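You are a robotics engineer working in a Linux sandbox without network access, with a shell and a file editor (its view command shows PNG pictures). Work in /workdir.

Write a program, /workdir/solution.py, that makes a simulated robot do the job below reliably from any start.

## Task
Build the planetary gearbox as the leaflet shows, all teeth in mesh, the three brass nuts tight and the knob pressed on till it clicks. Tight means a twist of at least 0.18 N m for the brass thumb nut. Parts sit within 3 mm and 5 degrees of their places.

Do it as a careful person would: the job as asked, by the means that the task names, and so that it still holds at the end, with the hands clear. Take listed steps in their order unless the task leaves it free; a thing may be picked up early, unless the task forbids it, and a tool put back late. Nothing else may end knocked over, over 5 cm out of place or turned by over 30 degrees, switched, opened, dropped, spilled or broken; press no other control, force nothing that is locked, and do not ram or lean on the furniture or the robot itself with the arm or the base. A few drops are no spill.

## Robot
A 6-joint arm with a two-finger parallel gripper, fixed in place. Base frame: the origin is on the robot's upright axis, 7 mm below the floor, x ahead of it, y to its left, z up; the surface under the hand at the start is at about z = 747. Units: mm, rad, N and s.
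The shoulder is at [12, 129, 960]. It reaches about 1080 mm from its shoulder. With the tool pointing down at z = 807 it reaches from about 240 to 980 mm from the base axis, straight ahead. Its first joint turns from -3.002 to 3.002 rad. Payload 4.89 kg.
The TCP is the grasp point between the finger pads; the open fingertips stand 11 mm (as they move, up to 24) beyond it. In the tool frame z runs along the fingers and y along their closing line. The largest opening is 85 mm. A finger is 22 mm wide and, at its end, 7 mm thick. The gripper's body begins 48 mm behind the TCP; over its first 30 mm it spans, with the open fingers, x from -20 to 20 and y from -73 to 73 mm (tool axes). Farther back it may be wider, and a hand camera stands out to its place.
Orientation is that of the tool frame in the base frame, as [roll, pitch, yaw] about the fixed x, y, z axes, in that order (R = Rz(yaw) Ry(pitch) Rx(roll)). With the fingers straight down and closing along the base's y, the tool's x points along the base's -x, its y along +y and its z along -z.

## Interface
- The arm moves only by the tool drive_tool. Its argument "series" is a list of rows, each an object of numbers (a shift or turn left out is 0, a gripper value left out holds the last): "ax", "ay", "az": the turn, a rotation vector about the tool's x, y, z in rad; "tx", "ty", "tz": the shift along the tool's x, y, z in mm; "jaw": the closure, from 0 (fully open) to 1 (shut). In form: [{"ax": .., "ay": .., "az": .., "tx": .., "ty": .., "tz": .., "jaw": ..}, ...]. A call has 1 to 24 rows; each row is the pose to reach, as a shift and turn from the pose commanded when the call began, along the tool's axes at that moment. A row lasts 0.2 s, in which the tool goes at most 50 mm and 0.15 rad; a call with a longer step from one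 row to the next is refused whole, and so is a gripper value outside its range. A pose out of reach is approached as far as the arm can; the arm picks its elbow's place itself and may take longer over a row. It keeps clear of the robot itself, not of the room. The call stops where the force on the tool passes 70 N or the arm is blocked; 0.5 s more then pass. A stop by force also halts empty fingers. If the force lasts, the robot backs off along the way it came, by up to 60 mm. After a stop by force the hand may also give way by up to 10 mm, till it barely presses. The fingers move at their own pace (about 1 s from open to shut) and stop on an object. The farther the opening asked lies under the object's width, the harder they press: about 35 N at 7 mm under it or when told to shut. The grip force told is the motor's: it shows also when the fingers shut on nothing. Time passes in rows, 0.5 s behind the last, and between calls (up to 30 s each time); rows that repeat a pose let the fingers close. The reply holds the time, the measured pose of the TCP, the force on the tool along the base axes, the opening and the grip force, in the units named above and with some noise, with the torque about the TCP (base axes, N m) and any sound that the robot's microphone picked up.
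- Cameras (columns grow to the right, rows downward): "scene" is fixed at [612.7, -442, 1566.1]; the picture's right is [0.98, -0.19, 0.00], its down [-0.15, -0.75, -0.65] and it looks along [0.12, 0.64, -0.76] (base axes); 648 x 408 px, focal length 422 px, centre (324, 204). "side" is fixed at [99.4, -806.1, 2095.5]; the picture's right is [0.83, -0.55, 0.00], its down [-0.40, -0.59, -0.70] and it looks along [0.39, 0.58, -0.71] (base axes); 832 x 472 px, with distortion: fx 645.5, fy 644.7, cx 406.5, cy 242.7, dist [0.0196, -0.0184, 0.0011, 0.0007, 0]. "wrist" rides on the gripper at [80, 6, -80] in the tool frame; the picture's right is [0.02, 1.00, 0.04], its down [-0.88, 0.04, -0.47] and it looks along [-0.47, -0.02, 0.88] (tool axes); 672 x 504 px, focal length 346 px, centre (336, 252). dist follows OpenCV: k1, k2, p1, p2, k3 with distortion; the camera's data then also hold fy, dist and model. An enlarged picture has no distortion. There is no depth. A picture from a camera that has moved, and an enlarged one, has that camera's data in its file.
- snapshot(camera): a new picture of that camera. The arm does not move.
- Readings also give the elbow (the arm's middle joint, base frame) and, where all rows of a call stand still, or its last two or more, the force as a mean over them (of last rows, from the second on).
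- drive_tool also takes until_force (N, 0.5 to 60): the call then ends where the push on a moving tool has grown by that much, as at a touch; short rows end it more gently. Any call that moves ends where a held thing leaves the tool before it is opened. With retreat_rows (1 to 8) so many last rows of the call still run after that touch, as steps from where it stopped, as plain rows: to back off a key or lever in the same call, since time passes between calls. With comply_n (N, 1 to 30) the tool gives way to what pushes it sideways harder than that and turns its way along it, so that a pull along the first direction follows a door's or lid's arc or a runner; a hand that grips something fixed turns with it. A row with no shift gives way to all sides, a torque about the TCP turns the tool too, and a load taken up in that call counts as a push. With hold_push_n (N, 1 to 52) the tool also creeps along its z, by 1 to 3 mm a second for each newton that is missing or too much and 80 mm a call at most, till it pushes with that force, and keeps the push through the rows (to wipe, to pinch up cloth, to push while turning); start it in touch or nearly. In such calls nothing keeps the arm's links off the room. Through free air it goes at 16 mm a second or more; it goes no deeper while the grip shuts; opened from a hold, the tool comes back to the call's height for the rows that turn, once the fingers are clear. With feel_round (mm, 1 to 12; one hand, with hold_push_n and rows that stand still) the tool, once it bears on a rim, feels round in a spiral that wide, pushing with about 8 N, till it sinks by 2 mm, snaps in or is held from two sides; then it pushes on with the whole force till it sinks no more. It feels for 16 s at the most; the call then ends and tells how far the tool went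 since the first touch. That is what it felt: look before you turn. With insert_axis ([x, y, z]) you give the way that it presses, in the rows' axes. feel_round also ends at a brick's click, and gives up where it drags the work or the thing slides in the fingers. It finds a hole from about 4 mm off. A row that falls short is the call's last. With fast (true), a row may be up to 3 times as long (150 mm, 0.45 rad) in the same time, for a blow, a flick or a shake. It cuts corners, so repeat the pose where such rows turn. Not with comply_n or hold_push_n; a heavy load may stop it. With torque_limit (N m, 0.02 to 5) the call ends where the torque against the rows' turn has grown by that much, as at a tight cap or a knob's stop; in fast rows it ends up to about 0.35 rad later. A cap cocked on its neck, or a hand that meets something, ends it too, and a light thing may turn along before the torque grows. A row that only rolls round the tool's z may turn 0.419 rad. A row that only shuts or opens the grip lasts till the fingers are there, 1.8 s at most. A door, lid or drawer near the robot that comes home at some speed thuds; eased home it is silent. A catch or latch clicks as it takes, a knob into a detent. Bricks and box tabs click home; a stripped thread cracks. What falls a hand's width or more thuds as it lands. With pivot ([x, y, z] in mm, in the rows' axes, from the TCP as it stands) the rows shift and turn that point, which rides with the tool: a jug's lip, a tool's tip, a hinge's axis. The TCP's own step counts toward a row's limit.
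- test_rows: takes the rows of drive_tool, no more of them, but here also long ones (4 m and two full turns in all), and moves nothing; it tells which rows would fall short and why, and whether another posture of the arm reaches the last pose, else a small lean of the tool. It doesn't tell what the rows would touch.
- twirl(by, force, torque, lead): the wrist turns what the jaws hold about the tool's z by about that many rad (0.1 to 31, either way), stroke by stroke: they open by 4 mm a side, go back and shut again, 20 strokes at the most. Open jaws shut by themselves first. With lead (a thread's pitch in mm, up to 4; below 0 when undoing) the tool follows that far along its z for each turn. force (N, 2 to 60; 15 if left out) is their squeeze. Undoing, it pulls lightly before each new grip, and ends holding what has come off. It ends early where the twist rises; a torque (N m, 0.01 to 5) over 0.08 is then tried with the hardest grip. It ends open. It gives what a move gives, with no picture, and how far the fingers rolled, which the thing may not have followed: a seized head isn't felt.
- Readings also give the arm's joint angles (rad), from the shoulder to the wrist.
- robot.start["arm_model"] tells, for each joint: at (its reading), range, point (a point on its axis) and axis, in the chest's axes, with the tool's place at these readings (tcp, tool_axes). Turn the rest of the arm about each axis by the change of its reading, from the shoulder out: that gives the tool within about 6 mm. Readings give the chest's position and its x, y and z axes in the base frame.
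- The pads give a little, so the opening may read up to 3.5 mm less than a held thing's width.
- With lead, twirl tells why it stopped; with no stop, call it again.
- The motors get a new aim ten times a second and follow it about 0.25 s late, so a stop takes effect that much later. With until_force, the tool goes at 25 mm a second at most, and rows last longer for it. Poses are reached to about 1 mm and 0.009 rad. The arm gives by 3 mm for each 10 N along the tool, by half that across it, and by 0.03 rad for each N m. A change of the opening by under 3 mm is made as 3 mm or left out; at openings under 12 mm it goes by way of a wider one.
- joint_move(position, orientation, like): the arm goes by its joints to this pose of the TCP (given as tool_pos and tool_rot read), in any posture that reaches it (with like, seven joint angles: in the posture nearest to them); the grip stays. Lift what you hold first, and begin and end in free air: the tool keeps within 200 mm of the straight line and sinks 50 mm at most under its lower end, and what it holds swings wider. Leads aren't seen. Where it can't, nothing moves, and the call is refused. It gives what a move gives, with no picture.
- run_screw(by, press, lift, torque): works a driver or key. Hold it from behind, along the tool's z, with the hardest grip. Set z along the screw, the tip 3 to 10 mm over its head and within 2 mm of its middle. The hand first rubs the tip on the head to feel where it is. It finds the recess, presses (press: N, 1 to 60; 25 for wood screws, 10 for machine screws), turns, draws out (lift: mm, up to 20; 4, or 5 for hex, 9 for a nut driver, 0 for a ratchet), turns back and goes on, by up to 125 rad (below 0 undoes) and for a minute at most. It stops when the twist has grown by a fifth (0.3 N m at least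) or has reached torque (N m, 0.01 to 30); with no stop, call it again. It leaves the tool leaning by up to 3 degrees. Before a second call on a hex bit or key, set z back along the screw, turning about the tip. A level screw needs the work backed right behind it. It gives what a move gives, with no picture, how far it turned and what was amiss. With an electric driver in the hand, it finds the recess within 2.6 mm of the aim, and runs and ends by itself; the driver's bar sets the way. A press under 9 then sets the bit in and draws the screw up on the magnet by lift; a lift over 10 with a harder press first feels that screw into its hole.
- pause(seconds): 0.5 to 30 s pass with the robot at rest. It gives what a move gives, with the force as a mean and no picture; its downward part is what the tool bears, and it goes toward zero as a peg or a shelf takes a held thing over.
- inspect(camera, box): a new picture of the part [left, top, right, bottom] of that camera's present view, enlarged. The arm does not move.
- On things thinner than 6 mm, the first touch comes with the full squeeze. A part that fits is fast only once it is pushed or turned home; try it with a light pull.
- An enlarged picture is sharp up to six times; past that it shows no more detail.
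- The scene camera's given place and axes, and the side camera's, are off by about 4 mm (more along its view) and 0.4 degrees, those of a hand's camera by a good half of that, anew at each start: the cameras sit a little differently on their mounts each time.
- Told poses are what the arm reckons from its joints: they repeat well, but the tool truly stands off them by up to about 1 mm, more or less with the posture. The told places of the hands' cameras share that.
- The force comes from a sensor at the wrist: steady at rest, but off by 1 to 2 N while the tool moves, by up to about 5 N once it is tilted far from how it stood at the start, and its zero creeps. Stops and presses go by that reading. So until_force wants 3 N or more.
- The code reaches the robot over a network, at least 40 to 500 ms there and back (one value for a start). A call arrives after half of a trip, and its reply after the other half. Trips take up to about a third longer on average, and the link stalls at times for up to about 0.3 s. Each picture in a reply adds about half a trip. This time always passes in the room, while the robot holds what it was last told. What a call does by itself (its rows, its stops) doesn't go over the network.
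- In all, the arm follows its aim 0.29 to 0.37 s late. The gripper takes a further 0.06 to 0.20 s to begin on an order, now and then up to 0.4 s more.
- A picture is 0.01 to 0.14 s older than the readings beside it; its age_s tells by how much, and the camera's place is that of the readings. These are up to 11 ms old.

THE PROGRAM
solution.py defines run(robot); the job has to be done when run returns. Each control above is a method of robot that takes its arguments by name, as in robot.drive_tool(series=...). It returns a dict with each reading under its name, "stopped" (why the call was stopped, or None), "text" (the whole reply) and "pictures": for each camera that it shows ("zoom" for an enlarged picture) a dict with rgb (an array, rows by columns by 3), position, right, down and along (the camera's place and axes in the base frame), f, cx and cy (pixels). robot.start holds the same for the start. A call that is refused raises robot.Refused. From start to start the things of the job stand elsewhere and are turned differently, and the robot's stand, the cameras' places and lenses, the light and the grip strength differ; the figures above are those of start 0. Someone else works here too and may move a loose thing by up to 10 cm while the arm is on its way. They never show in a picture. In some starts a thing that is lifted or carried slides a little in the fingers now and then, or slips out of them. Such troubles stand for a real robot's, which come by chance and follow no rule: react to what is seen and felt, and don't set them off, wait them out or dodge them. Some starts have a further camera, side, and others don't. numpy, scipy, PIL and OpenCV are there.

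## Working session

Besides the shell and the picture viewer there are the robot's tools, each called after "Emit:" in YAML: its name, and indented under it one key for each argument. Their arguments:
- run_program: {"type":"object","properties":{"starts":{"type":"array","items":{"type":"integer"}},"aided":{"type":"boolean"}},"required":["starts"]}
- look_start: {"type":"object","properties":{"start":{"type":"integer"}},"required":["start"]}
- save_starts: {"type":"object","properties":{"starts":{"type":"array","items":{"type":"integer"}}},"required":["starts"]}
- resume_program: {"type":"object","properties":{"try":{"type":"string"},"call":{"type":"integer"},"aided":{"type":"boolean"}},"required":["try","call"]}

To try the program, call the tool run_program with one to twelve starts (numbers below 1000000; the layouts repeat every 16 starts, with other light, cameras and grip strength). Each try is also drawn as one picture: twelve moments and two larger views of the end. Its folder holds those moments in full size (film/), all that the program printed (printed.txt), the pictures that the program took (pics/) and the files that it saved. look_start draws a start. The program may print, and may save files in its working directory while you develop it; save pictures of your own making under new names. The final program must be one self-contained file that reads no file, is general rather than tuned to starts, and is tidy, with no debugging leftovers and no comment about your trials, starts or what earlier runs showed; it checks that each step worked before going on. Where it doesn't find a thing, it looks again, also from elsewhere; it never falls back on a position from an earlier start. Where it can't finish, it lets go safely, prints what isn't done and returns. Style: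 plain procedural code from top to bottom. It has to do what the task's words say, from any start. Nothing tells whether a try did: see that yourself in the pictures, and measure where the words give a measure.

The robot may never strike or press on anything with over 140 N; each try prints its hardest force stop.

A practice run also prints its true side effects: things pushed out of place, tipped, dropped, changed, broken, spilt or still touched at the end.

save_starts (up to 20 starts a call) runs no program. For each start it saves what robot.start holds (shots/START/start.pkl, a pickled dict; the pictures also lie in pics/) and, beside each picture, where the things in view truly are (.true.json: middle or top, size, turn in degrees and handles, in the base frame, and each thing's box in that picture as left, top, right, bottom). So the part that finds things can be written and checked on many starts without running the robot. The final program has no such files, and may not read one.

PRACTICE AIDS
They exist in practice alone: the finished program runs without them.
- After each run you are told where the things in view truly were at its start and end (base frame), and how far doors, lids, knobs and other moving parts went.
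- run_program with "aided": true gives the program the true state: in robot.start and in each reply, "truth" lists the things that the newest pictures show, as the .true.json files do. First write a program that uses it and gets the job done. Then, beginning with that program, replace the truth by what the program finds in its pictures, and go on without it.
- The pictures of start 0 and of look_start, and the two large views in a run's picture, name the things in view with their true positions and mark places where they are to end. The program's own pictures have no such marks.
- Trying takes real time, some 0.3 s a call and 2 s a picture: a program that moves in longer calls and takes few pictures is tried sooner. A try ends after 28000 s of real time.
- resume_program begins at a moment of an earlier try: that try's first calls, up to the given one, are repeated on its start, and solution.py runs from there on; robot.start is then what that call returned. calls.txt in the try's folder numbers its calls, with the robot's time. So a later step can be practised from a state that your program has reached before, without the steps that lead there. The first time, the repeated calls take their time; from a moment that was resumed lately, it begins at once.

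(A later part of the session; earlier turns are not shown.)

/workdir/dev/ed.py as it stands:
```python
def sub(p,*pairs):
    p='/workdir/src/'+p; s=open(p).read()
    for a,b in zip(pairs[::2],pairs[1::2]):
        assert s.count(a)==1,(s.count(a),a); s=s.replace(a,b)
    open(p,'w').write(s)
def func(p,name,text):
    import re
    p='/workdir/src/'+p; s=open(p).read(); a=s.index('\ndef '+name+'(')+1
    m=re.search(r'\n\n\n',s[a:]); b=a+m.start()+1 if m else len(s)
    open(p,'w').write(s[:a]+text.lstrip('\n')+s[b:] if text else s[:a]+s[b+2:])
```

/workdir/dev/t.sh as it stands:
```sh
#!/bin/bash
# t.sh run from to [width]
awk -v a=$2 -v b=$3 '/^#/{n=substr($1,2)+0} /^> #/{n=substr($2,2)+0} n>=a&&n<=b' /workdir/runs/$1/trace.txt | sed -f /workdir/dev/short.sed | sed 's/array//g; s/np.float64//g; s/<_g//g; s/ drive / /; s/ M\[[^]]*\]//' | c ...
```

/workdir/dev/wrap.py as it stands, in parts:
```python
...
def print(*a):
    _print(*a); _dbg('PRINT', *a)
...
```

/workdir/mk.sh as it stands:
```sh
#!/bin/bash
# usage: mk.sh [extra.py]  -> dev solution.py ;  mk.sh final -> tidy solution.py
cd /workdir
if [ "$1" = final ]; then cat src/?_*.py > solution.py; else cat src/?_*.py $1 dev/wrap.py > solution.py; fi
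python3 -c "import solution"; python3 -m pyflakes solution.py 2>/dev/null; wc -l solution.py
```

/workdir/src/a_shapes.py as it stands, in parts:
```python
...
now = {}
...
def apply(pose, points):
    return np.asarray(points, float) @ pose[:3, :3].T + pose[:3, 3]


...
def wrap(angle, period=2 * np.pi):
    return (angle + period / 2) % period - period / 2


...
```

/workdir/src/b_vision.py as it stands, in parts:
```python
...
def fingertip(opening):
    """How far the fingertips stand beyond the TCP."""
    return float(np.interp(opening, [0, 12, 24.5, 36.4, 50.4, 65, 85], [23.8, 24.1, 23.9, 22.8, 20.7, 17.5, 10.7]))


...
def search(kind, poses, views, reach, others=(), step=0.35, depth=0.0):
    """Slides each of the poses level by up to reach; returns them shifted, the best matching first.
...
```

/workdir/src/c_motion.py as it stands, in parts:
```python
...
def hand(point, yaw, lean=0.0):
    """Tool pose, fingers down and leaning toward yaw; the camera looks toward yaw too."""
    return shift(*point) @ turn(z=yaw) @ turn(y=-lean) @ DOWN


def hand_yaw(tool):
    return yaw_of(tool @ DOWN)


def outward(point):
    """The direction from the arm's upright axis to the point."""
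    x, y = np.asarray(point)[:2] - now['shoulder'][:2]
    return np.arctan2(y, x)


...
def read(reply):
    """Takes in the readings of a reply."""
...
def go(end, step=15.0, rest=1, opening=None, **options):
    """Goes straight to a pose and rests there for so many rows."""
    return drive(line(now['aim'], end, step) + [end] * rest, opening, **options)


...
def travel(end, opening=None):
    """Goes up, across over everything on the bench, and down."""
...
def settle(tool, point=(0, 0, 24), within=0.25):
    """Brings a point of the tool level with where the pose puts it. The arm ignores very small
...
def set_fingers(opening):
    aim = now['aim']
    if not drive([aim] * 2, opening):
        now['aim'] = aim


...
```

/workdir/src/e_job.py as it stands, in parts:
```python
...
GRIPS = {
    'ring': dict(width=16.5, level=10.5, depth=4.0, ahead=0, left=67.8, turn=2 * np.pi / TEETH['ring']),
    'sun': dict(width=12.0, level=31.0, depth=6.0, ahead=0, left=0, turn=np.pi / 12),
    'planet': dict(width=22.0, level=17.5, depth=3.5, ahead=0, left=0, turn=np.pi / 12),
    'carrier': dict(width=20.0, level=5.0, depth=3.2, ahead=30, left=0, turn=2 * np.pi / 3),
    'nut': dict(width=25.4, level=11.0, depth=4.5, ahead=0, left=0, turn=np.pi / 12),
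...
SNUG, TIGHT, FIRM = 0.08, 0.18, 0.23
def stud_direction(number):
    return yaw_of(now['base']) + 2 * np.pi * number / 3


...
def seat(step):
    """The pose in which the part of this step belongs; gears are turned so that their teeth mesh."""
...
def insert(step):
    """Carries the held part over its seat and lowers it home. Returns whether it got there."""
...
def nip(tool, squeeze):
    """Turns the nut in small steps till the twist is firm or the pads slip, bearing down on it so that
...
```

```bash
cd /workdir && dev/t.sh 027_start1108 366 432 150 | grep -v "best_of\|locate_tumbled\|nip<" | cut -c1-150
```

```text
#372 t1106.1 set_fingers<nip [639.7,-13.0,819.0] y2.941 F[-0.2,1.2,0.0] op33.2 g0.0  
> #372 t1106.1 nip ((12,),0.31)
> #372 t1106.1 tighten True
#373 t1107.4 go<withdraw<let_go [639.3,-12.4,841.9] y2.941 F[0.8,0.9,-0.6] op33.2 g0.1  
#374 t1109.3 travel<hover<check_work [641.8,-13.5,853.2] y3.112 F[0.1,0.9,-0.7] op85.2 g0.1  
> #375 t1109.3 check_work (True,'[-1.05,0.79,0.12] yaw 164.71 tilt [0.03,-0.05]')
SNAP 375 nut1
> #375 t1109.3 mount ((('nut',1),),True,None)
#376 t1113.5 travel<hover<find [605.7,390.9,858.6] y-2.527 F[0.3,0.7,-0.3] op85.2 g0.0  
> #377 t1113.5 find ('nut','[605.32,390.78,743.19] yaw -8.18 tilt [0.02,-0.03]')
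> #377 t1113.5 on_seat False
> #377 t1113.5 best_grip (False,'swivel 0.02 lean 0 spare 257')
#378 t1116.8 travel<pick [606.2,390.7,787.6] y-2.501 F[0.7,0.8,-0.1] op32.5 g0.1  
#380 t1118.4 go<pick [606.2,390.7,787.9] y-2.503 F[0.8,0.9,-0.2] op32.5 g0.2  
#381 t1120.1 go<pick [605.5,391.1,773.8] y-2.503 F[0.4,1.1,0.5] op32.5 g0.1 {'until_force': 7} 
#382 t1122.0 set_fingers<pick [605.5,391.1,774.0] y-2.503 F[1.1,1.3,0.8] op23.6 g52.4  
#383 t1123.5 go<pick [605.8,390.7,793.1] y-2.503 F[0.0,1.7,-1.3] op23.6 g51.5  
> #383 t1123.5 pick nut [-0.53,-0.33,-30.88] yaw -44.69 tilt [0.3,0.29] op 23.6
  fit[370] nut check_hold [384] [605.65,390.22,762.31] yaw -8.00 tilt [0.08,0.05] d [0.05,0.17,0.0] m=0.81
> #384 t1123.5 check_hold (True,'nut [-0.43,-0.25,-30.88] yaw -44.65 tilt [0.33,0.29] op 23.6')
> #384 t1123.5 fetch True
#385 t1128.5 travel<insert [577.3,1.3,848.5] y2.915 F[0.8,0.9,-0.9] op23.6 g51.6  
  fit[372] base check_base [386] [603.91,-24.03,742.69] yaw -104.37 tilt [-0.01,0.01] d [-0.78,1.1,-0.0] m=0.31
> #386 t1128.5 check_base (False,'[604.69,-25.13,742.69] yaw -102.82 tilt [0.0,0.0]')
> #386 t1128.5 insert ((('nut',2),),False)
#387 t1132.6 travel<put_down [538.5,-179.9,787.0] y2.786 F[0.5,1.1,-1.0] op23.6 g52.2  
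#388 t1134.8 go<put_down [538.8,-180.1,773.9] y2.786 F[0.5,0.8,-0.4] op23.6 g51.8 {'until_force': 5} stopped in row 6 TOUCH
#389 t1136.3 set_fingers<put_down [538.7,-180.1,773.9] y2.786 F[0.4,1.0,-0.8] op35.3 g0.0  
#390 t1138.0 go<withdraw<put_down [538.8,-180.0,841.7] y2.786 F[0.9,0.5,-1.2] op35.3 g0.0  
> #390 t1138.0 put_down [ 538.8 -180.   841.7]
#391 t1139.1 go<withdraw<let_go [538.6,-180.0,842.2] y2.786 F[0.2,0.6,-0.9] op35.3 g0.0  
#392 t1141.6 travel<hover<recover [605.4,-25.4,853.2] y3.089 F[-0.1,0.3,-0.4] op85.2 g0.0  
  fit[374] base check_base [393] [604.65,-24.99,742.73] yaw -105.69 tilt [-0.03,-0.07] d [-0.04,0.14,0.04] m=0.26
> #393 t1141.6 check_base (False,'[604.69,-25.13,742.69] yaw -102.82 tilt [0.0,0.0]')
#394 t1145.8 travel<hover<measure_base [604.7,-25.2,848.3] y-2.091 F[1.5,0.9,-0.9] op85.2 g0.2  
#397 t1151.9 travel<hover<measure_base [604.7,-25.4,848.4] y1.995 F[0.4,0.9,0.5] op85.2 g0.1  
#400 t1156.2 travel<hover<measure_base [604.7,-25.4,848.4] y3.094 F[0.0,0.4,0.1] op85.2 g0.0  
  fit[381] base measure_base [395,396,398,399,401,402] [604.67,-25.41,742.69] yaw -15.40 tilt [0.01,-0.09] d [-0.02,-0.28,-0.0] m=0.27
  fit[383] base measure_base [395,396,398,399,401,402] [604.93,-25.7,742.71] yaw 74.76 tilt [-0.04,-0.13] d [0.24,-0.56,0.02] m=0.26
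  fit[385] base measure_base [395,396,398,399,401,402] [604.27,-24.5,742.7] yaw 164.28 tilt [-0.03,-0.01] d [-0.41,0.64,0.01] m=0.25
  fit[387] base measure_base [395,396,398,399,401,402] [603.45,-24.69,742.52] yaw -105.55 tilt [-0.19,-0.15] d [-1.24,0.44,-0.17] m=0.23
  fit[389] base measure_base [395] [604.55,-25.34,742.74] yaw -15.44 tilt [0.0,-0.02] d [-0.12,0.07,0.05] m=0.28
  fit[390] base measure_base [398] [604.69,-25.59,742.66] yaw -15.47 tilt [0.01,-0.06] d [0.02,-0.18,-0.03] m=0.32
  fit[391] base measure_base [401] [604.75,-25.29,742.71] yaw -15.42 tilt [-0.0,-0.03] d [0.08,0.12,0.02] m=0.27
#403 t1170.0 travel<hover<measure_base [604.5,-25.2,963.4] y3.094 F[0.3,0.7,-0.5] op85.2 g0.1  
#405 t1175.5 travel<hover<measure_base [603.3,-19.7,847.5] y-2.077 F[0.4,0.6,-0.3] op85.2 g0.0  
#408 t1181.6 travel<hover<measure_base [603.3,-19.6,847.9] y2.002 F[0.8,1.0,-0.2] op85.2 g0.0  
#411 t1185.8 travel<hover<measure_base [603.6,-20.8,848.3] y3.107 F[0.4,1.2,-0.6] op85.2 g0.1  
  fit[399] base measure_base [406,407,409,410,412,413] [602.71,-20.56,742.79] yaw 71.17 tilt [0.11,0.04] d [-0.62,-0.49,0.1] m=0.71
  fit[401] base measure_base [406,407,409,410,412,413] [602.71,-20.54,742.79] yaw 161.16 tilt [0.12,0.06] d [0.01,0.02,0.0] m=0.74
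  fit[403] base measure_base [406,407,409,410,412,413] [602.65,-20.61,742.78] yaw -108.76 tilt [-0.0,-0.03] d [-0.06,-0.07,-0.01] m=0.82
  fit[405] base measure_base [406,407,409,410,412,413] [602.71,-20.57,742.79] yaw -18.82 tilt [0.12,0.03] d [0.06,0.04,0.02] m=0.73
  fit[407] base measure_base [406] [602.73,-20.34,742.66] yaw -108.85 tilt [-0.02,0.07] d [0.08,0.27,-0.12] m=0.87
  fit[408] base measure_base [409] [602.56,-20.77,742.66] yaw -108.80 tilt [-0.05,-0.08] d [-0.09,-0.16,-0.11] m=0.88
  fit[409] base measure_base [412] [602.71,-20.68,742.81] yaw -108.81 tilt [0.02,0.02] d [0.07,-0.07,0.03] m=0.90
> #413 t1185.8 measure_base [602.65,-20.61,742.78] yaw -108.76 tilt [0.0,0.0]
SNAP 413 recover
> #413 t1185.8 recover (True,None)
#414 t1199.7 travel<hover<find [538.6,-180.2,858.1] y2.78 F[0.9,0.9,-0.3] op85.2 g0.1  
#416 t1203.9 travel<hover<examine [538.7,-180.0,888.5] y-2.403 F[0.5,0.7,-0.6] op85.2 g0.2  
#418 t1209.7 travel<hover<examine [538.7,-179.9,888.6] y1.682 F[0.6,0.5,-0.5] op85.2 g0.0  
#420 t1213.6 travel<hover<examine [539.0,-180.0,887.8] y2.778 F[0.6,0.5,-0.9] op85.2 g0.1  
> #421 t1213.6 examine ('nut',([ 538.,-180., 751.]),'[538.09,-180.01,743.17] yaw 7.21 tilt [0.11,0.09]')
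> #421 t1213.6 find ('nut','[538.09,-180.01,743.17] yaw 7.21 tilt [0.11,0.09]')
> #421 t1213.6 on_seat False
> #421 t1213.6 best_grip (False,'swivel 0.04 lean 0 spare 420')
#422 t1233.4 travel<pick [537.6,-179.9,787.1] y2.744 F[0.3,1.1,-0.3] op32.9 g0.1  
> #423 t1233.4 pick None
> #423 t1233.4 check_hold (False,None)
> #423 t1233.4 fetch False
#424 t1235.4 go<withdraw<let_go [537.8,-179.7,842.4] y2.744 F[0.7,0.8,-1.1] op32.9 g0.0  
#425 t1238.0 travel<hover<recover [602.7,-20.7,853.3] y3.103 F[0.9,0.4,-0.5] op85.2 g0.1  
  fit[431] base check_base [426] [602.72,-20.73,742.54] yaw -108.79 tilt [0.04,0.01] d [0.07,-0.12,-0.24] m=0.91
> #426 t1238.0 check_base (True,'[602.65,-20.61,742.78] yaw -108.76 tilt [0.0,0.0]')
SNAP 426 recover
> #426 t1238.0 recover (True,None)
#427 t1241.1 travel<hover<find [538.2,-180.3,858.4] y2.782 F[0.2,1.3,0.4] op85.2 g0.0  
#429 t1243.7 travel<hover<viewpoints [538.3,-180.3,913.1] y2.782 F[0.0,0.7,-1.1] op85.2 g0.0  
  fit[437] nut recognise [431] [465.09,-180.51,743.14] yaw 7.66 tilt [-0.02,-0.02] d [0.0,-0.0,-0.01] m=0.89
> #431 t1243.7 recognise ('nut',([ 465.,-179., 758.]),'[465.09,-180.51,743.14] yaw 7.66 tilt [-0.02,-0.02]')
> #431 t1243.7 find_missing ((([ 538.103,-180.001, 750.783]),),[])
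#432 t1247.2 travel<hover<find [464.9,-180.5,857.9] y2.726 F[-0.3,0.4,-0.1] op85.2 g0.1  
```

```bash
cd /workdir && grep -h " twirl " runs/0*/trace.txt | grep -o "stopped.*" | sed 's/[0-9.]\+/N/g' | sort | uniq -c; cat > /tmp/a.py <<'E'
import glob,re,numpy as np,sys
np.set_printoptions(suppress=True,precision=2)
D={0:[],1:[],2:[]};tot=[]
for f in sum([glob.glob(f'/workdir/runs/{a}*/trace.txt') for a in sys.argv[1:]],[]):
    prev=None;k=0;t=0
    for l in open(f):
        if l[0]!='#':continue
        p=np.array(eval(re.search(r'\[.*?\]',l).group(0)))
        if l.split()[2]=='twirl' and "'torque': 0.08" in l:
            r=float(re.search(r'rolled: ([-0-9.]+)',l).group(1)); t+=r
            D[min(k,2)].append(np.r_[np.hypot(*(p-prev)[:2]),(p-prev)[2],r]);k+=1
        elif 'nip<' in l and k: tot.append(t);k=t=0
        prev=p
for k in D: print(k,len(D[k]),np.percentile(D[k],[0,5,50,95,100],axis=0).T)
print(np.percentile(tot,[0,5,25,50,75,95,100]))
E
python3 /tmp/a.py 025 027
```

```text
      3 stopped: it turns too hard, or the strokes slip, at about N N m
      2 stopped: the grip shut on nothing
    245 stopped: the twist at the wrist rose to the torque asked for
0 72 [[ 0.1   0.14  0.63  1.27  1.42]
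 [-3.5  -3.24 -2.05 -0.45 -0.2 ]
 [17.98 17.98 18.5  18.85 19.2 ]]
1 72 [[ 0.    0.1   0.5   1.18  1.5 ]
 [-2.9  -2.65 -1.6  -0.26  0.2 ]
 [11.62 12.6  15.71 15.71 15.88]]
2 42 [[ 0.1   0.15  0.43  1.29  1.36]
 [-1.3  -0.99 -0.2   0.39  2.7 ]
 [ 0.33  0.42  4.87  9.79  9.81]]
[30.47 30.93 32.7  35.26 39.32 43.99 44.19]
```

```bash
cd /workdir && python3 - <<'E'
import sys; sys.path.insert(0,'dev')
from ed import *
func('e_job.py','twirl','''
def twirl(point, torque, rounds):
    """Turns the nut stroke by stroke till it resists. The hand wanders as it twirls, so each round
    starts from the point afresh. Returns why the last round ended."""
    for _ in range(rounds):
        tool = hand(point, hand_yaw(now['aim']))
        if not go(tool, step=3, until_force=10):
            settle(tool)
        stopped = read(now['robot'].twirl(by=31, force=15, torque=torque, lead=1.0))['stopped'] or ''
        now['aim'] = now['tool']
        if 'nothing' in stopped:
            set_fingers(GRIPS['nut']['width'] * now['scale'] + 9)
        elif stopped:
            break
    return stopped
''')
func('e_job.py','tighten','''
def tighten(step, pose):
    """Runs the nut at pose down its stud, gripped afresh on the stud's axis. Returns whether it is tight."""
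    grip = GRIPS['nut']
    point = apply(seat(step), [0, 0, grip['level'] - grip['depth'] + fingertip(grip['width'])])
    if now['held']:
        now['held'] = None
        set_fingers(now['opening'] + 7)
    else:
        across = outward(point) + wrap(stud_direction(step[1]) - outward(point), np.pi)
        travel(hand(point + [0, 0, 14 + (pose - seat(step))[2, 3]], across), grip['width'] * now['scale'] + 6)
    tool = hand(point, hand_yaw(now['aim']))
    twirl(point + [0, 0, 1], SNUG, 5)
    # A hard grip shakes the work, so lighter ones come first.
    if any(nip(tool, squeeze) > FIRM for squeeze in (3, 6, 12)):
        return True
    # Pads that slip under the push hold more without it.
    stopped = twirl(point, FIRM - 0.02, 3) + twirl(point, FIRM + 0.03, 1)
    return 'rose to the torque' in stopped or any(float(twist) > TIGHT for twist in re.findall(r'([0-9.]+) N m', stopped))
''')
E
./mk.sh
```

```text
1536 solution.py
```

Emit:
run_program:
  starts: [2003,44,7,3012,3013,3010,3015,3017,3018,3022,3023,3021]

```text
start 2003: the program ran to its end; ended at 1157 s after 382 calls; force stops 0; side effects: none; picture: runs/028_start2003/film.png
truly, at the start (base frame, mm): gearbox base middle [631.0, 152.0, 767.0], turned -178.0 degrees; ring gear middle [675.0, 367.0, 747.0], turned -81.0 degrees; sun gear middle [792.0, 246.0, 763.0], turned 36.0 degrees; planet gear middle [472.0, -152.0, 750.0], turned 71.0 degrees; planet gear middle [680.0, 519.0, 750.0], turned 110.0 degrees; planet gear middle [775.0, 508.0, 750.0], turned -61.0 degrees; planet carrier middle [743.0, -30.0, 744.0], turned -146.0 degrees; shaft bush middle [658.0, -33.0, 747.0], turned -64.0 degrees; brass thumb nut middle [748.0, -238.0, 747.0], turned -95.0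 degrees; brass thumb nut middle [854.0, 465.0, 747.0], turned 41.0 degrees; brass thumb nut middle [850.0, 162.0, 747.0], turned 132.0 degrees; drive knob middle [480.0, 40.0, 752.0], turned -131.0 degrees
truly, at the end (base frame, mm): gearbox base middle [631.0, 152.0, 767.0], turned -178.0 degrees; ring gear middle [631.0, 152.0, 763.0], turned -98.0 degrees; sun gear middle [631.0, 152.0, 780.0], turned 36.0 degrees; planet gear middle [632.0, 115.0, 767.0], turned 173.0 degrees; planet gear middle [663.0, 172.0, 767.0], turned 101.0 degrees; planet gear middle [598.0, 170.0, 767.0], turned -115.0 degrees; planet carrier middle [639.0, 158.0, 781.0], turned -58.0 degrees; shaft bush middle [631.0, 152.0, 786.0], turned -33.0 degrees; brass thumb nut middle [598.0, 170.0, 792.0], turned -4.0 degrees; brass thumb nut middle [663.0, 172.0, 792.0], turned 91.0 degrees; brass thumb nut middle [632.0, 114.0, 792.0], turned -124.0 degrees; drive knob middle [631.0, 152.0, 807.0], turned -83.0 degrees; leaflet middle [1023.0, 50.0, 880.0], turned -89.0 degrees
The gearbox is built: teeth in mesh, nuts tight, knob clicked on.

start 44: the program ran to its end; ended at 1408 s after 474 calls; force stops 0; side effects: none; picture: runs/028_start44/film.png
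truly, at the start (base frame, mm): gearbox base middle [848.0, 64.0, 771.0], turned -156.0 degrees; ring gear middle [791.0, 302.0, 748.0], turned -12.0 degrees; sun gear middle [718.0, -52.0, 766.0], turned -171.0 degrees; planet gear middle [700.0, 464.0, 751.0], turned 56.0 degrees; planet gear middle [1074.0, 255.0, 751.0], turned -78.0 degrees; planet gear middle [1039.0, 313.0, 751.0], turned -107.0 degrees; planet carrier middle [602.0, 142.0, 744.0], turned 131.0 degrees; shaft bush middle [834.0, -244.0, 748.0], turned 74.0 degrees; brass thumb nut middle [598.0, -169.0, 748.0], turned 70.0 degrees; brass thumb nut middle [766.0, -90.0, 748.0], turned -7.0 degrees; brass thumb nut middle [925.0, -46.0, 748.0], turned 119.0 degrees; drive knob middle [825.0, 510.0, 754.0], turned 28.0 degrees
truly, at the end (base frame, mm): gearbox base middle [848.0, 63.0, 771.0], turned -156.0 degrees; ring gear middle [848.0, 63.0, 766.0], turned -29.0 degrees; sun gear middle [848.0, 64.0, 784.0], turned -164.0 degrees; planet gear middle [807.0, 68.0, 770.0], turned 13.0 degrees; planet gear middle [865.0, 25.0, 770.0], turned -155.0 degrees; planet gear middle [872.0, 97.0, 770.0], turned -59.0 degrees; planet carrier middle [852.0, 54.0, 786.0], turned -156.0 degrees; shaft bush middle [848.0, 63.0, 791.0], turned 142.0 degrees; brass thumb nut middle [806.0, 68.0, 798.0], turned -127.0 degrees; brass thumb nut middle [872.0, 97.0, 798.0], turned 169.0 degrees; brass thumb nut middle [865.0, 25.0, 798.0], turned -99.0 degrees; drive knob middle [848.0, 64.0, 814.0], turned 16.0 degrees; leaflet middle [1100.0, -12.0, 865.0], turned -95.0 degrees
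The gearbox is built: teeth in mesh, nuts tight, knob clicked on.

start 7: the program ran to its end; ended at 919 s after 316 calls; force stops 0; side effects: none; picture: runs/028_start7/film.png
truly, at the start (base frame, mm): gearbox base middle [733.0, 73.0, 766.0], turned -100.0 degrees; ring gear middle [597.0, 301.0, 744.0], turned -147.0 degrees; sun gear middle [610.0, -66.0, 762.0], turned 120.0 degrees; planet gear middle [887.0, 365.0, 748.0], turned 66.0 degrees; planet gear middle [746.0, 374.0, 748.0], turned 130.0 degrees; planet gear middle [627.0, -166.0, 748.0], turned 14.0 degrees; planet carrier middle [903.0, -255.0, 741.0], turned -39.0 degrees; shaft bush middle [704.0, -154.0, 744.0], turned 2.0 degrees; brass thumb nut middle [701.0, -231.0, 745.0], turned -98.0 degrees; brass thumb nut middle [826.0, 331.0, 745.0], turned -107.0 degrees; brass thumb nut middle [805.0, 282.0, 745.0], turned -162.0 degrees; drive knob middle [735.0, -91.0, 750.0], turned 1.0 degrees; extruder cover middle [607.0, -400.0, 744.0], turned -67.0 degrees
truly, at the end (base frame, mm): gearbox base middle [730.0, 76.0, 766.0], turned -99.0 degrees; ring gear middle [731.0, 76.0, 762.0], turned 168.0 degrees; sun gear middle [730.0, 76.0, 779.0], turned 123.0 degrees; planet gear middle [706.0, 46.0, 765.0], turned 101.0 degrees; planet gear middle [717.0, 113.0, 765.0], turned 53.0 degrees; planet gear middle [770.0, 70.0, 765.0], turned 6.0 degrees; planet carrier middle [727.0, 85.0, 780.0], turned 21.0 degrees; shaft bush middle [730.0, 76.0, 786.0], turned 10.0 degrees; brass thumb nut middle [705.0, 46.0, 792.0], turned -172.0 degrees; brass thumb nut middle [716.0, 113.0, 792.0], turned 100.0 degrees; brass thumb nut middle [769.0, 70.0, 792.0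], turned 84.0 degrees; drive knob middle [730.0, 76.0, 807.0], turned 4.0 degrees; leaflet middle [1046.0, 92.0, 865.0], turned -85.0 degrees
The gearbox is built: teeth in mesh, nuts tight, knob clicked on.

start 3012: the program ran to its end; ended at 1220 s after 401 calls; force stops 0; side effects: none; picture: runs/028_start3012/film.png
truly, at the start (base frame, mm): gearbox base middle [606.0, -25.0, 770.0], turned 165.0 degrees; ring gear middle [673.0, 227.0, 749.0], turned -87.0 degrees; sun gear middle [746.0, -384.0, 766.0], turned -7.0 degrees; planet gear middle [821.0, 119.0, 752.0], turned 90.0 degrees; planet gear middle [684.0, 358.0, 752.0], turned -95.0 degrees; planet gear middle [502.0, 256.0, 752.0], turned -136.0 degrees; planet carrier middle [720.0, -218.0, 746.0], turned -31.0 degrees; shaft bush middle [468.0, -334.0, 749.0], turned -82.0 degrees; brass thumb nut middle [605.0, 391.0, 749.0], turned 89.0 degrees; brass thumb nut middle [584.0, -139.0, 749.0], turned 73.0 degrees; brass thumb nut middle [780.0, -8.0, 749.0], turned -105.0 degrees; drive knob middle [672.0, -367.0, 755.0], turned 46.0 degrees; leaflet middle [989.0, 40.0, 876.0], turned -84.0 degrees; red thumb nut middle [644.0, -450.0, 749.0], turned -53.0 degrees; extruder cover middle [548.0, -448.0, 749.0], turned -119.0 degrees
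truly, at the end (base frame, mm): gearbox base middle [618.0, -49.0, 770.0], turned 150.0 degrees; ring gear middle [617.0, -48.0, 766.0], turned -130.0 degrees; sun gear middle [618.0, -49.0, 783.0], turned 9.0 degrees; planet gear middle [599.0, -82.0, 769.0], turned 138.0 degrees; planet gear middle [598.0, -16.0, 769.0], turned -174.0 degrees; planet gear middle [656.0, -48.0, 769.0], turned -150.0 degrees; planet carrier middle [613.0, -40.0, 784.0], turned 30.0 degrees; shaft bush middle [618.0, -49.0, 789.0], turned -36.0 degrees; brass thumb nut middle [598.0, -15.0, 796.0], turned 9.0 degrees; brass thumb nut middle [599.0, -82.0, 796.0], turned 4.0 degrees; brass thumb nut middle [656.0, -48.0, 796.0], turned -147.0 degrees; drive knob middle [618.0, -49.0, 810.0], turned 70.0 degrees; leaflet middle [989.0, 40.0, 876.0], turned -84.0 degrees; red thumb nut middle [644.0, -450.0, 749.0], turned -53.0 degrees; extruder cover middle [548.0, -448.0, 749.0], turned -119.0 degrees
The gearbox is built: teeth in mesh, nuts tight, knob clicked on.

start 3013: the program ran to its end; ended at 1080 s after 385 calls; force stops 0; side effects: none; picture: runs/028_start3013/film.png
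truly, at the start (base frame, mm): gearbox base middle [676.0, 144.0, 777.0], turned -97.0 degrees; ring gear middle [646.0, 349.0, 754.0], turned -94.0 degrees; sun gear middle [583.0, -173.0, 772.0], turned -143.0 degrees; planet gear middle [805.0, 428.0, 758.0], turned 109.0 degrees; planet gear middle [454.0, 282.0, 758.0], turned 6.0 degrees; planet gear middle [486.0, 107.0, 758.0], turned 171.0 degrees; planet carrier middle [794.0, -41.0, 751.0], turned -111.0 degrees; shaft bush middle [440.0, 365.0, 754.0], turned -124.0 degrees; brass thumb nut middle [427.0, 492.0, 755.0], turned 14.0 degrees; brass thumb nut middle [491.0, 201.0, 755.0], turned 17.0 degrees; brass thumb nut middle [691.0, -203.0, 755.0], turned -121.0 degrees; drive knob middle [803.0, 105.0, 760.0], turned -65.0 degrees
truly, at the end (base frame, mm): gearbox base middle [676.0, 144.0, 777.0], turned -97.0 degrees; ring gear middle [676.0, 144.0, 773.0], turned -139.0 degrees; sun gear middle [676.0, 144.0, 791.0], turned -115.0 degrees; planet gear middle [651.0, 111.0, 776.0], turned 128.0 degrees; planet gear middle [659.0, 182.0, 776.0], turned -88.0 degrees; planet gear middle [717.0, 140.0, 776.0], turned 152.0 degrees; planet carrier middle [687.0, 143.0, 792.0], turned -97.0 degrees; shaft bush middle [676.0, 144.0, 798.0], turned -178.0 degrees; brass thumb nut middle [651.0, 111.0, 805.0], turned -67.0 degrees; brass thumb nut middle [717.0, 139.0, 805.0], turned -35.0 degrees; brass thumb nut middle [659.0, 183.0, 805.0], turned -121.0 degrees; drive knob middle [676.0, 144.0, 821.0], turned -57.0 degrees; leaflet middle [987.0, 95.0, 870.0], turned -92.0 degrees
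The gearbox is built: teeth in mesh, nuts tight, knob clicked on.

start 3010: the program ran to its end; ended at 1180 s after 409 calls; force stops 0; side effects: none; picture: runs/028_start3010/film.png
truly, at the start (base frame, mm): gearbox base middle [771.0, 107.0, 774.0], turned -82.0 degrees; ring gear middle [803.0, 325.0, 753.0], turned -76.0 degrees; sun gear middle [661.0, -236.0, 770.0], turned -159.0 degrees; planet gear middle [498.0, -25.0, 757.0], turned -81.0 degrees; planet gear middle [653.0, 383.0, 757.0], turned -10.0 degrees; planet gear middle [858.0, -260.0, 757.0], turned -114.0 degrees; planet carrier middle [779.0, -110.0, 750.0], turned 100.0 degrees; shaft bush middle [573.0, -31.0, 753.0], turned 117.0 degrees; brass thumb nut middle [473.0, 289.0, 754.0], turned 16.0 degrees; brass thumb nut middle [647.0, 95.0, 754.0], turned 176.0 degrees; brass thumb nut middle [645.0, 296.0, 754.0], turned 96.0 degrees; drive knob middle [960.0, 382.0, 759.0], turned -137.0 degrees
truly, at the end (base frame, mm): gearbox base middle [771.0, 107.0, 774.0], turned -82.0 degrees; ring gear middle [771.0, 108.0, 770.0], turned -99.0 degrees; sun gear middle [771.0, 107.0, 787.0], turned -127.0 degrees; planet gear middle [747.0, 137.0, 774.0], turned -124.0 degrees; planet gear middle [809.0, 113.0, 774.0], turned -28.0 degrees; planet gear middle [757.0, 72.0, 774.0], turned -29.0 degrees; planet carrier middle [767.0, 99.0, 788.0], turned 158.0 degrees; shaft bush middle [771.0, 107.0, 794.0], turned 126.0 degrees; brass thumb nut middle [757.0, 72.0, 800.0], turned 147.0 degrees; brass thumb nut middle [809.0, 113.0, 800.0], turned -31.0 degrees; brass thumb nut middle [747.0, 138.0, 800.0], turned -164.0 degrees; drive knob middle [771.0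, 107.0, 814.0], turned 171.0 degrees; leaflet middle [1016.0, 20.0, 889.0], turned -96.0 degrees
The gearbox is built: teeth in mesh, nuts tight, knob clicked on.

start 3015: the program ran to its end; ended at 1081 s after 387 calls; force stops 0; side effects: none; picture: runs/028_start3015/film.png
truly, at the start (base frame, mm): gearbox base middle [733.0, 73.0, 766.0], turned -100.0 degrees; ring gear middle [597.0, 301.0, 744.0], turned -147.0 degrees; sun gear middle [610.0, -66.0, 762.0], turned 120.0 degrees; planet gear middle [887.0, 365.0, 748.0], turned 66.0 degrees; planet gear middle [746.0, 374.0, 748.0], turned 130.0 degrees; planet gear middle [627.0, -166.0, 748.0], turned 14.0 degrees; planet carrier middle [903.0, -255.0, 741.0], turned -39.0 degrees; shaft bush middle [704.0, -154.0, 744.0], turned 2.0 degrees; brass thumb nut middle [701.0, -231.0, 745.0], turned -98.0 degrees; brass thumb nut middle [826.0, 331.0, 745.0], turned -107.0 degrees; brass thumb nut middle [805.0, 282.0, 745.0], turned -162.0 degrees; drive knob middle [735.0, -91.0, 750.0], turned 1.0 degrees
truly, at the end (base frame, mm): gearbox base middle [733.0, 74.0, 766.0], turned -99.0 degrees; ring gear middle [734.0, 73.0, 762.0], turned 167.0 degrees; sun gear middle [733.0, 73.0, 779.0], turned 123.0 degrees; planet gear middle [708.0, 43.0, 765.0], turned 101.0 degrees; planet gear middle [720.0, 110.0, 765.0], turned 28.0 degrees; planet gear middle [772.0, 67.0, 765.0], turned 28.0 degrees; planet carrier middle [730.0, 83.0, 780.0], turned 20.0 degrees; shaft bush middle [733.0, 74.0, 786.0], turned 30.0 degrees; brass thumb nut middle [708.0, 43.0, 792.0], turned -174.0 degrees; brass thumb nut middle [719.0, 110.0, 792.0], turned 144.0 degrees; brass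 thumb nut middle [772.0, 67.0, 792.0], turned 83.0 degrees; drive knob middle [733.0, 73.0, 807.0], turned 2.0 degrees; leaflet middle [1046.0, 92.0, 865.0], turned -85.0 degrees
The gearbox is built: teeth in mesh, nuts tight, knob clicked on.

start 3017: the program ran to its end; ended at 1088 s after 420 calls; force stops 0; side effects: none; picture: runs/028_start3017/film.png
truly, at the start (base frame, mm): gearbox base middle [818.0, -1.0, 761.0], turned -85.0 degrees; ring gear middle [608.0, 188.0, 739.0], turned -46.0 degrees; sun gear middle [615.0, -67.0, 756.0], turned -91.0 degrees; planet gear middle [763.0, 373.0, 742.0], turned -15.0 degrees; planet gear middle [822.0, 133.0, 742.0], turned 92.0 degrees; planet gear middle [679.0, -198.0, 742.0], turned 166.0 degrees; planet carrier middle [776.0, -254.0, 736.0], turned -51.0 degrees; shaft bush middle [783.0, -349.0, 739.0], turned 45.0 degrees; brass thumb nut middle [1005.0, 284.0, 740.0], turned 179.0 degrees; brass thumb nut middle [837.0, 336.0, 740.0], turned 139.0 degrees; brass thumb nut middle [847.0, -141.0, 740.0], turned -7.0 degrees; drive knob middle [805.0, -124.0, 745.0], turned -51.0 degrees; extruder cover middle [758.0, -476.0, 739.0], turned -146.0 degrees; extruder body middle [637.0, -599.0, 740.0], turned -60.0 degrees
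truly, at the end (base frame, mm): gearbox base middle [818.0, -1.0, 761.0], turned -85.0 degrees; ring gear middle [818.0, -1.0, 756.0], turned -75.0 degrees; sun gear middle [818.0, 0.0, 773.0], turned -104.0 degrees; planet gear middle [802.0, -35.0, 760.0], turned 20.0 degrees; planet gear middle [857.0, 3.0, 760.0], turned 92.0 degrees; planet gear middle [796.0, 31.0, 760.0], turned 140.0 degrees; planet carrier middle [828.0, 0.0, 775.0], turned -85.0 degrees; shaft bush middle [818.0, 0.0, 780.0], turned 80.0 degrees; brass thumb nut middle [802.0, -36.0, 786.0], turned -172.0 degrees; brass thumb nut middle [796.0, 31.0, 786.0], turned 118.0 degrees; brass thumb nut middle [857.0, 3.0, 786.0], turned -9.0 degrees; drive knob middle [818.0, 0.0, 801.0], turned -42.0 degrees; leaflet middle [1051.0, -28.0, 871.0], turned -95.0 degrees
The gearbox is built: teeth in mesh, nuts tight, knob clicked on.

start 3018: the program ran to its end; ended at 1139 s after 354 calls; force stops 0; side effects: none; picture: runs/028_start3018/film.png
truly, at the start (base frame, mm): gearbox base middle [768.0, 119.0, 768.0], turned -96.0 degrees; ring gear middle [740.0, 332.0, 745.0], turned -96.0 degrees; sun gear middle [560.0, 204.0, 763.0], turned -63.0 degrees; planet gear middle [671.0, -152.0, 748.0], turned 79.0 degrees; planet gear middle [787.0, -44.0, 748.0], turned -1.0 degrees; planet gear middle [554.0, 94.0, 748.0], turned -126.0 degrees; planet carrier middle [806.0, -201.0, 741.0], turned 117.0 degrees; shaft bush middle [643.0, -23.0, 745.0], turned -161.0 degrees; brass thumb nut middle [838.0, 389.0, 745.0], turned -122.0 degrees; brass thumb nut middle [510.0, 444.0, 745.0], turned 172.0 degrees; brass thumb nut middle [776.0, 471.0, 745.0], turned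 27.0 degrees; drive knob middle [602.0, 443.0, 751.0], turned -135.0 degrees; extruder cover middle [629.0, -297.0, 744.0], turned -119.0 degrees
truly, at the end (base frame, mm): gearbox base middle [769.0, 119.0, 768.0], turned -96.0 degrees; ring gear middle [768.0, 118.0, 763.0], turned -138.0 degrees; sun gear middle [768.0, 119.0, 782.0], turned -85.0 degrees; planet gear middle [744.0, 85.0, 767.0], turned 128.0 degrees; planet gear middle [811.0, 114.0, 767.0], turned -16.0 degrees; planet gear middle [751.0, 157.0, 767.0], turned 153.0 degrees; planet carrier middle [762.0, 110.0, 783.0], turned 143.0 degrees; shaft bush middle [768.0, 119.0, 789.0], turned -168.0 degrees; brass thumb nut middle [810.0, 114.0, 796.0], turned 114.0 degrees; brass thumb nut middle [744.0, 85.0, 796.0], turned 37.0 degrees; brass thumb nut middle [752.0, 157.0, 796.0], turned -87.0 degrees; drive knob middle [768.0, 119.0, 812.0], turned -145.0 degrees; leaflet middle [1004.0, 192.0, 862.0], turned -80.0 degrees
The gearbox is built: teeth in mesh, nuts tight, knob clicked on.

start 3022: the program ran to its end; ended at 1162 s after 396 calls; force stops 0; side effects: none; picture: runs/028_start3022/film.png
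truly, at the start (base frame, mm): gearbox base middle [680.0, 28.0, 766.0], turned -76.0 degrees; ring gear middle [579.0, 235.0, 744.0], turned -81.0 degrees; sun gear middle [527.0, -7.0, 762.0], turned 142.0 degrees; planet gear middle [635.0, 433.0, 747.0], turned -14.0 degrees; planet gear middle [515.0, -111.0, 747.0], turned 175.0 degrees; planet gear middle [576.0, 380.0, 747.0], turned -65.0 degrees; planet carrier middle [641.0, -287.0, 740.0], turned 122.0 degrees; shaft bush middle [749.0, -195.0, 744.0], turned 19.0 degrees; brass thumb nut middle [516.0, 373.0, 744.0], turned -80.0 degrees; brass thumb nut middle [869.0, 242.0, 744.0], turned -165.0 degrees; brass thumb nut middle [459.0, -149.0, 744.0], turned 34.0 degrees; drive knob middle [464.0, -259.0, 750.0], turned 0.0 degrees
truly, at the end (base frame, mm): gearbox base middle [680.0, 28.0, 766.0], turned -76.0 degrees; ring gear middle [680.0, 28.0, 762.0], turned -108.0 degrees; sun gear middle [681.0, 28.0, 780.0], turned 142.0 degrees; planet gear middle [669.0, -11.0, 765.0], turned 8.0 degrees; planet gear middle [720.0, 38.0, 765.0], turned -160.0 degrees; planet gear middle [652.0, 57.0, 765.0], turned -136.0 degrees; planet carrier middle [677.0, 18.0, 781.0], turned 164.0 degrees; shaft bush middle [681.0, 28.0, 787.0], turned 50.0 degrees; brass thumb nut middle [669.0, -11.0, 793.0], turned -116.0 degrees; brass thumb nut middle [720.0, 38.0, 793.0], turned 144.0 degrees; brass thumb nut middle [652.0, 57.0, 793.0], turned 15.0 degrees; drive knob middle [681.0, 28.0, 809.0], turned 84.0 degrees; leaflet middle [943.0, -69.0, 866.0], turned -80.0 degrees
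The gearbox is built: teeth in mesh, nuts tight, knob clicked on.

start 3023: the program ran to its end; ended at 1113 s after 417 calls; force stops 0; side effects: none; picture: runs/028_start3023/film.png
truly, at the start (base frame, mm): gearbox base middle [773.0, 65.0, 766.0], turned -164.0 degrees; ring gear middle [767.0, 244.0, 746.0], turned -78.0 degrees; sun gear middle [618.0, 38.0, 762.0], turned -51.0 degrees; planet gear middle [701.0, -229.0, 749.0], turned -116.0 degrees; planet gear middle [784.0, 498.0, 749.0], turned 78.0 degrees; planet gear middle [712.0, -366.0, 749.0], turned -119.0 degrees; planet carrier middle [841.0, -312.0, 742.0], turned 128.0 degrees; shaft bush middle [711.0, -117.0, 746.0], turned 95.0 degrees; brass thumb nut middle [809.0, -118.0, 746.0], turned 139.0 degrees; brass thumb nut middle [569.0, 348.0, 746.0], turned 25.0 degrees; brass thumb nut middle [859.0, 278.0, 746.0], turned -115.0 degrees; drive knob middle [544.0, 257.0, 751.0], turned 80.0 degrees
truly, at the end (base frame, mm): gearbox base middle [773.0, 65.0, 766.0], turned -164.0 degrees; ring gear middle [773.0, 65.0, 762.0], turned -91.0 degrees; sun gear middle [773.0, 65.0, 779.0], turned -43.0 degrees; planet gear middle [784.0, 29.0, 766.0], turned -146.0 degrees; planet gear middle [799.0, 93.0, 766.0], turned 94.0 degrees; planet gear middle [736.0, 74.0, 766.0], turned -99.0 degrees; planet carrier middle [776.0, 56.0, 780.0], turned -164.0 degrees; shaft bush middle [774.0, 65.0, 785.0], turned 157.0 degrees; brass thumb nut middle [784.0, 29.0, 791.0], turned -82.0 degrees; brass thumb nut middle [736.0, 74.0, 791.0], turned 135.0 degrees; brass thumb nut middle [799.0, 92.0, 791.0], turned 29.0 degrees; drive knob middle [773.0, 65.0,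 806.0], turned 77.0 degrees; leaflet middle [1056.0, 78.0, 882.0], turned -95.0 degrees
The gearbox is built: teeth in mesh, nuts tight, knob clicked on.

start 3021: the program ran to its end; ended at 1191 s after 407 calls; force stops 0; side effects: none; picture: runs/028_start3021/film.png
truly, at the start (base frame, mm): gearbox base middle [733.0, 172.0, 764.0], turned 152.0 degrees; ring gear middle [705.0, 562.0, 742.0], turned 53.0 degrees; sun gear middle [524.0, 232.0, 760.0], turned -170.0 degrees; planet gear middle [713.0, -234.0, 746.0], turned 140.0 degrees; planet gear middle [691.0, -29.0, 746.0], turned 81.0 degrees; planet gear middle [946.0, 573.0, 746.0], turned 59.0 degrees; planet carrier middle [794.0, -82.0, 739.0], turned -118.0 degrees; shaft bush middle [441.0, 310.0, 742.0], turned -122.0 degrees; brass thumb nut middle [738.0, 402.0, 743.0], turned -149.0 degrees; brass thumb nut middle [863.0, 12.0, 743.0], turned -13.0 degrees; brass thumb nut middle [818.0, 415.0, 743.0], turned -67.0 degrees; drive knob middle [578.0, -148.0, 748.0], turned 120.0 degrees; extruder cover middle [606.0, -292.0, 743.0], turned -58.0 degrees; extruder body middle [600.0, -465.0, 742.0], turned -48.0 degrees; red thumb nut middle [709.0, -359.0, 743.0], turned -90.0 degrees; red thumb nut middle [764.0, -407.0, 743.0], turned -101.0 degrees
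truly, at the end (base frame, mm): gearbox base middle [732.0, 173.0, 764.0], turned 152.0 degrees; ring gear middle [732.0, 172.0, 760.0], turned 8.0 degrees; sun gear middle [732.0, 173.0, 777.0], turned -172.0 degrees; planet gear middle [771.0, 174.0, 763.0], turned 164.0 degrees; planet gear middle [713.0, 138.0, 763.0], turned 140.0 degrees; planet gear middle [712.0, 206.0, 763.0], turned -28.0 degrees; planet carrier middle [742.0, 173.0, 778.0], turned -88.0 degrees; shaft bush middle [732.0, 172.0, 784.0], turned -167.0 degrees; brass thumb nut middle [771.0, 174.0, 790.0], turned -79.0 degrees; brass thumb nut middle [713.0, 138.0, 790.0], turned 78.0 degrees; brass thumb nut middle [711.0, 206.0, 790.0], turned -30.0 degrees; drive knob middle [732.0, 173.0, 805.0], turned 127.0 degrees; leaflet middle [1025.0, 199.0, 862.0], turned -95.0 degrees
The gearbox is built: teeth in mesh, nuts tight, knob clicked on.
```

```bash
cd /workdir && cp -r src old/v7 2>/dev/null; python3 dev/summ.py 028 | head -150
```

```text
028_start2003 calTrue,0.929; <ri su>; #107 wiggle(0.7,([ 0.05,-0.06,0.71])); <pl pl pl ca> n3:0.0 n6:0.240; <nu> n3:0.0 n6:0.24; <nu>; #287 exam nu n3:0.0 n6:0.25; <nu>; #349 wiggle(0.7,([ 0.06,0.27,-0.78])); <bu>; #371 wiggle(0.7,([-0.09,-0.41,1.58])); #376 heard: snap; p30; <kn>; cpu 94 start 19348 wall 1812
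    min {'check_base': (0.76, 'base', '[152]')}
028_start3010 calTrue,0.942; <ri su pl>; #123 wiggle(0.7,([0.04,0.01,0.35])); <pl pl ca> n3:0.24; <nu>; #218 pick None; #218 check_hold F; #226 search[]) n3:0.16 n6:0.27; <nu> n3:0.18 n6:0.279; <nu bu>; #374 put_down; p30; #403 heard: snap; p45; <kn>; cpu 79 start 19374 wall 1920
    min {'check_base': (0.73, 'base', '[162]')}
028_start3012 calTrue,0.952; #48 check_base F; #48 insert F; #52 put_down; #54 check_base F; <ri su pl pl>; #177 wiggle(0.7,([ 0.41,-0.54,0.43])); <pl ca> n3:0.25; <nu> n3:0.240; <nu> n3:0.25; <nu bu>; p30; #395 heard: snap; p45; <kn>; cpu 85 start 19350 wall 1863
    min {'check_base': (0.09, 'base', '[107]')}
028_start3013 calTrue,1.026; <ri su pl pl pl ca> n3:0.0 n6:0.09 n12:0.28; <nu> n3:0.0 n6:0.07 n12:0.28; <nu> n3:0.0 n6:0.1 n12:0.25; <nu bu>; #379 heard: snap; p30; <kn>; cpu 75 start 19352 wall 1715
    min {'check_base': (0.81, 'base', '[189]')}
028_start3015 calTrue,0.973; <ri su>; #103 DROP@travel<insert<_g; #103 insert F; #107 search[]); #126 wiggle(0.7,([-0.02,-0.22,0.52])); <pl pl pl ca> n3:0.07 n6:0.26; <nu> n3:0.03 n6:0.24; <nu> n3:0.0 n6:0.32; <nu bu>; #381 heard: snap; p30; <kn>; cpu 94 start 19329 wall 1811
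    min {'check_base': (0.74, 'base', '[213]')}
028_start3017 calTrue,0.958; <ri su pl pl pl ca> n3:0.1 n6:0.08 n12:0.26; <nu> n3:0.12 n6:0.11 n12:0.25; <nu>; #309 put_down n3:0.09 n6:0.11 n12:0.26; <nu bu>; #414 heard: snap; p30; <kn>; cpu 78 start 19354 wall 1812
    min {'check_base': (0.75, 'base', '[174]')}
028_start3018 calTrue,1.035; <ri su pl pl>; #153 wiggle(0.7,([ 0.38,-0.11,0.19])); <pl ca> n3:0.28; <nu> n3:0.28; <nu> n3:0.24; <nu>; #322 wiggle(0.7,([-0.12,-0.16,-0.85])); <bu>; #348 heard: snap; p30; <kn>; cpu 77 start 19374 wall 1734
    min {'check_base': (0.76, 'base', '[190]')}
028_start3021 calTrue,0.971; <ri su pl pl>; #146 put_down; #155 pick None; #155 check_hold F; #165 search[]); <pl ca> n3:0.26; <nu> n3:0.24; <nu> n3:0.26; <nu>; #371 wiggle(0.7,([ 0.33,-0.6 ,-0.67])); <bu>; p30; #401 heard: snap; p45; <kn>; cpu 83 start 19328 wall 1726
    min {'check_base': (0.78, 'base', '[271]')}
028_start3022 calTrue,1.003; <ri su pl pl pl>; #165 DROP@travel<insert<_g; #165 insert F; #169 search[]); <ca> n3:0.0 n6:0.090 n12:0.34; <nu> n3:0.0 n6:0.199 n12:0.25; <nu> n3:0.0 n6:0.240; <nu bu>; p30; #390 heard: snap; p45; <kn>; cpu 88 start 19374 wall 1747
    min {'check_base': (0.81, 'base', '[191]')}
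028_start3023 calTrue,0.935; <ri su pl pl pl ca> n3:0.060 n6:0.1 n12:0.25; <nu> n3:0.0 n6:0.11 n12:0.24; <nu> n3:0.06 n6:0.12 n12:0.33; <nu bu>; #407 heard: snap; <kn>; cpu 74 start 19328 wall 1914
    min {'check_base': (0.76, 'base', '[187]')}
028_start44 calTrue,1.027; <ri su>; #98 put_down; <pl>; #136 put_down; <pl pl>; #207 wiggle(0.7,([ 0.07,-0.38,-0.01])); <ca> n3:0.0 n6:0.0 n12:0.04; HARD; HARDed: 6.562 | strokes: 9; <nu> n3:0.0 n6:0.0 n12:0.08; HARD; HARD; <nu> n3:0.0 n6:0.0 n12:-0.0; HARD; HARD; <nu bu>; p30; #468 heard: snap; p45; <kn>; cpu 90 start 19325 wall 2201
    min {'check_base': (0.72, 'base', '[222]')}
028_start7 calTrue,0.968; <ri su pl pl pl ca> n3:0.25; <nu> n3:0.25; <nu> n3:0.26; <nu bu>; #310 heard: snap; p30; <kn>; cpu 73 start 19372 wall 1561
    min {'check_base': (0.72, 'base', '[227]')}
```

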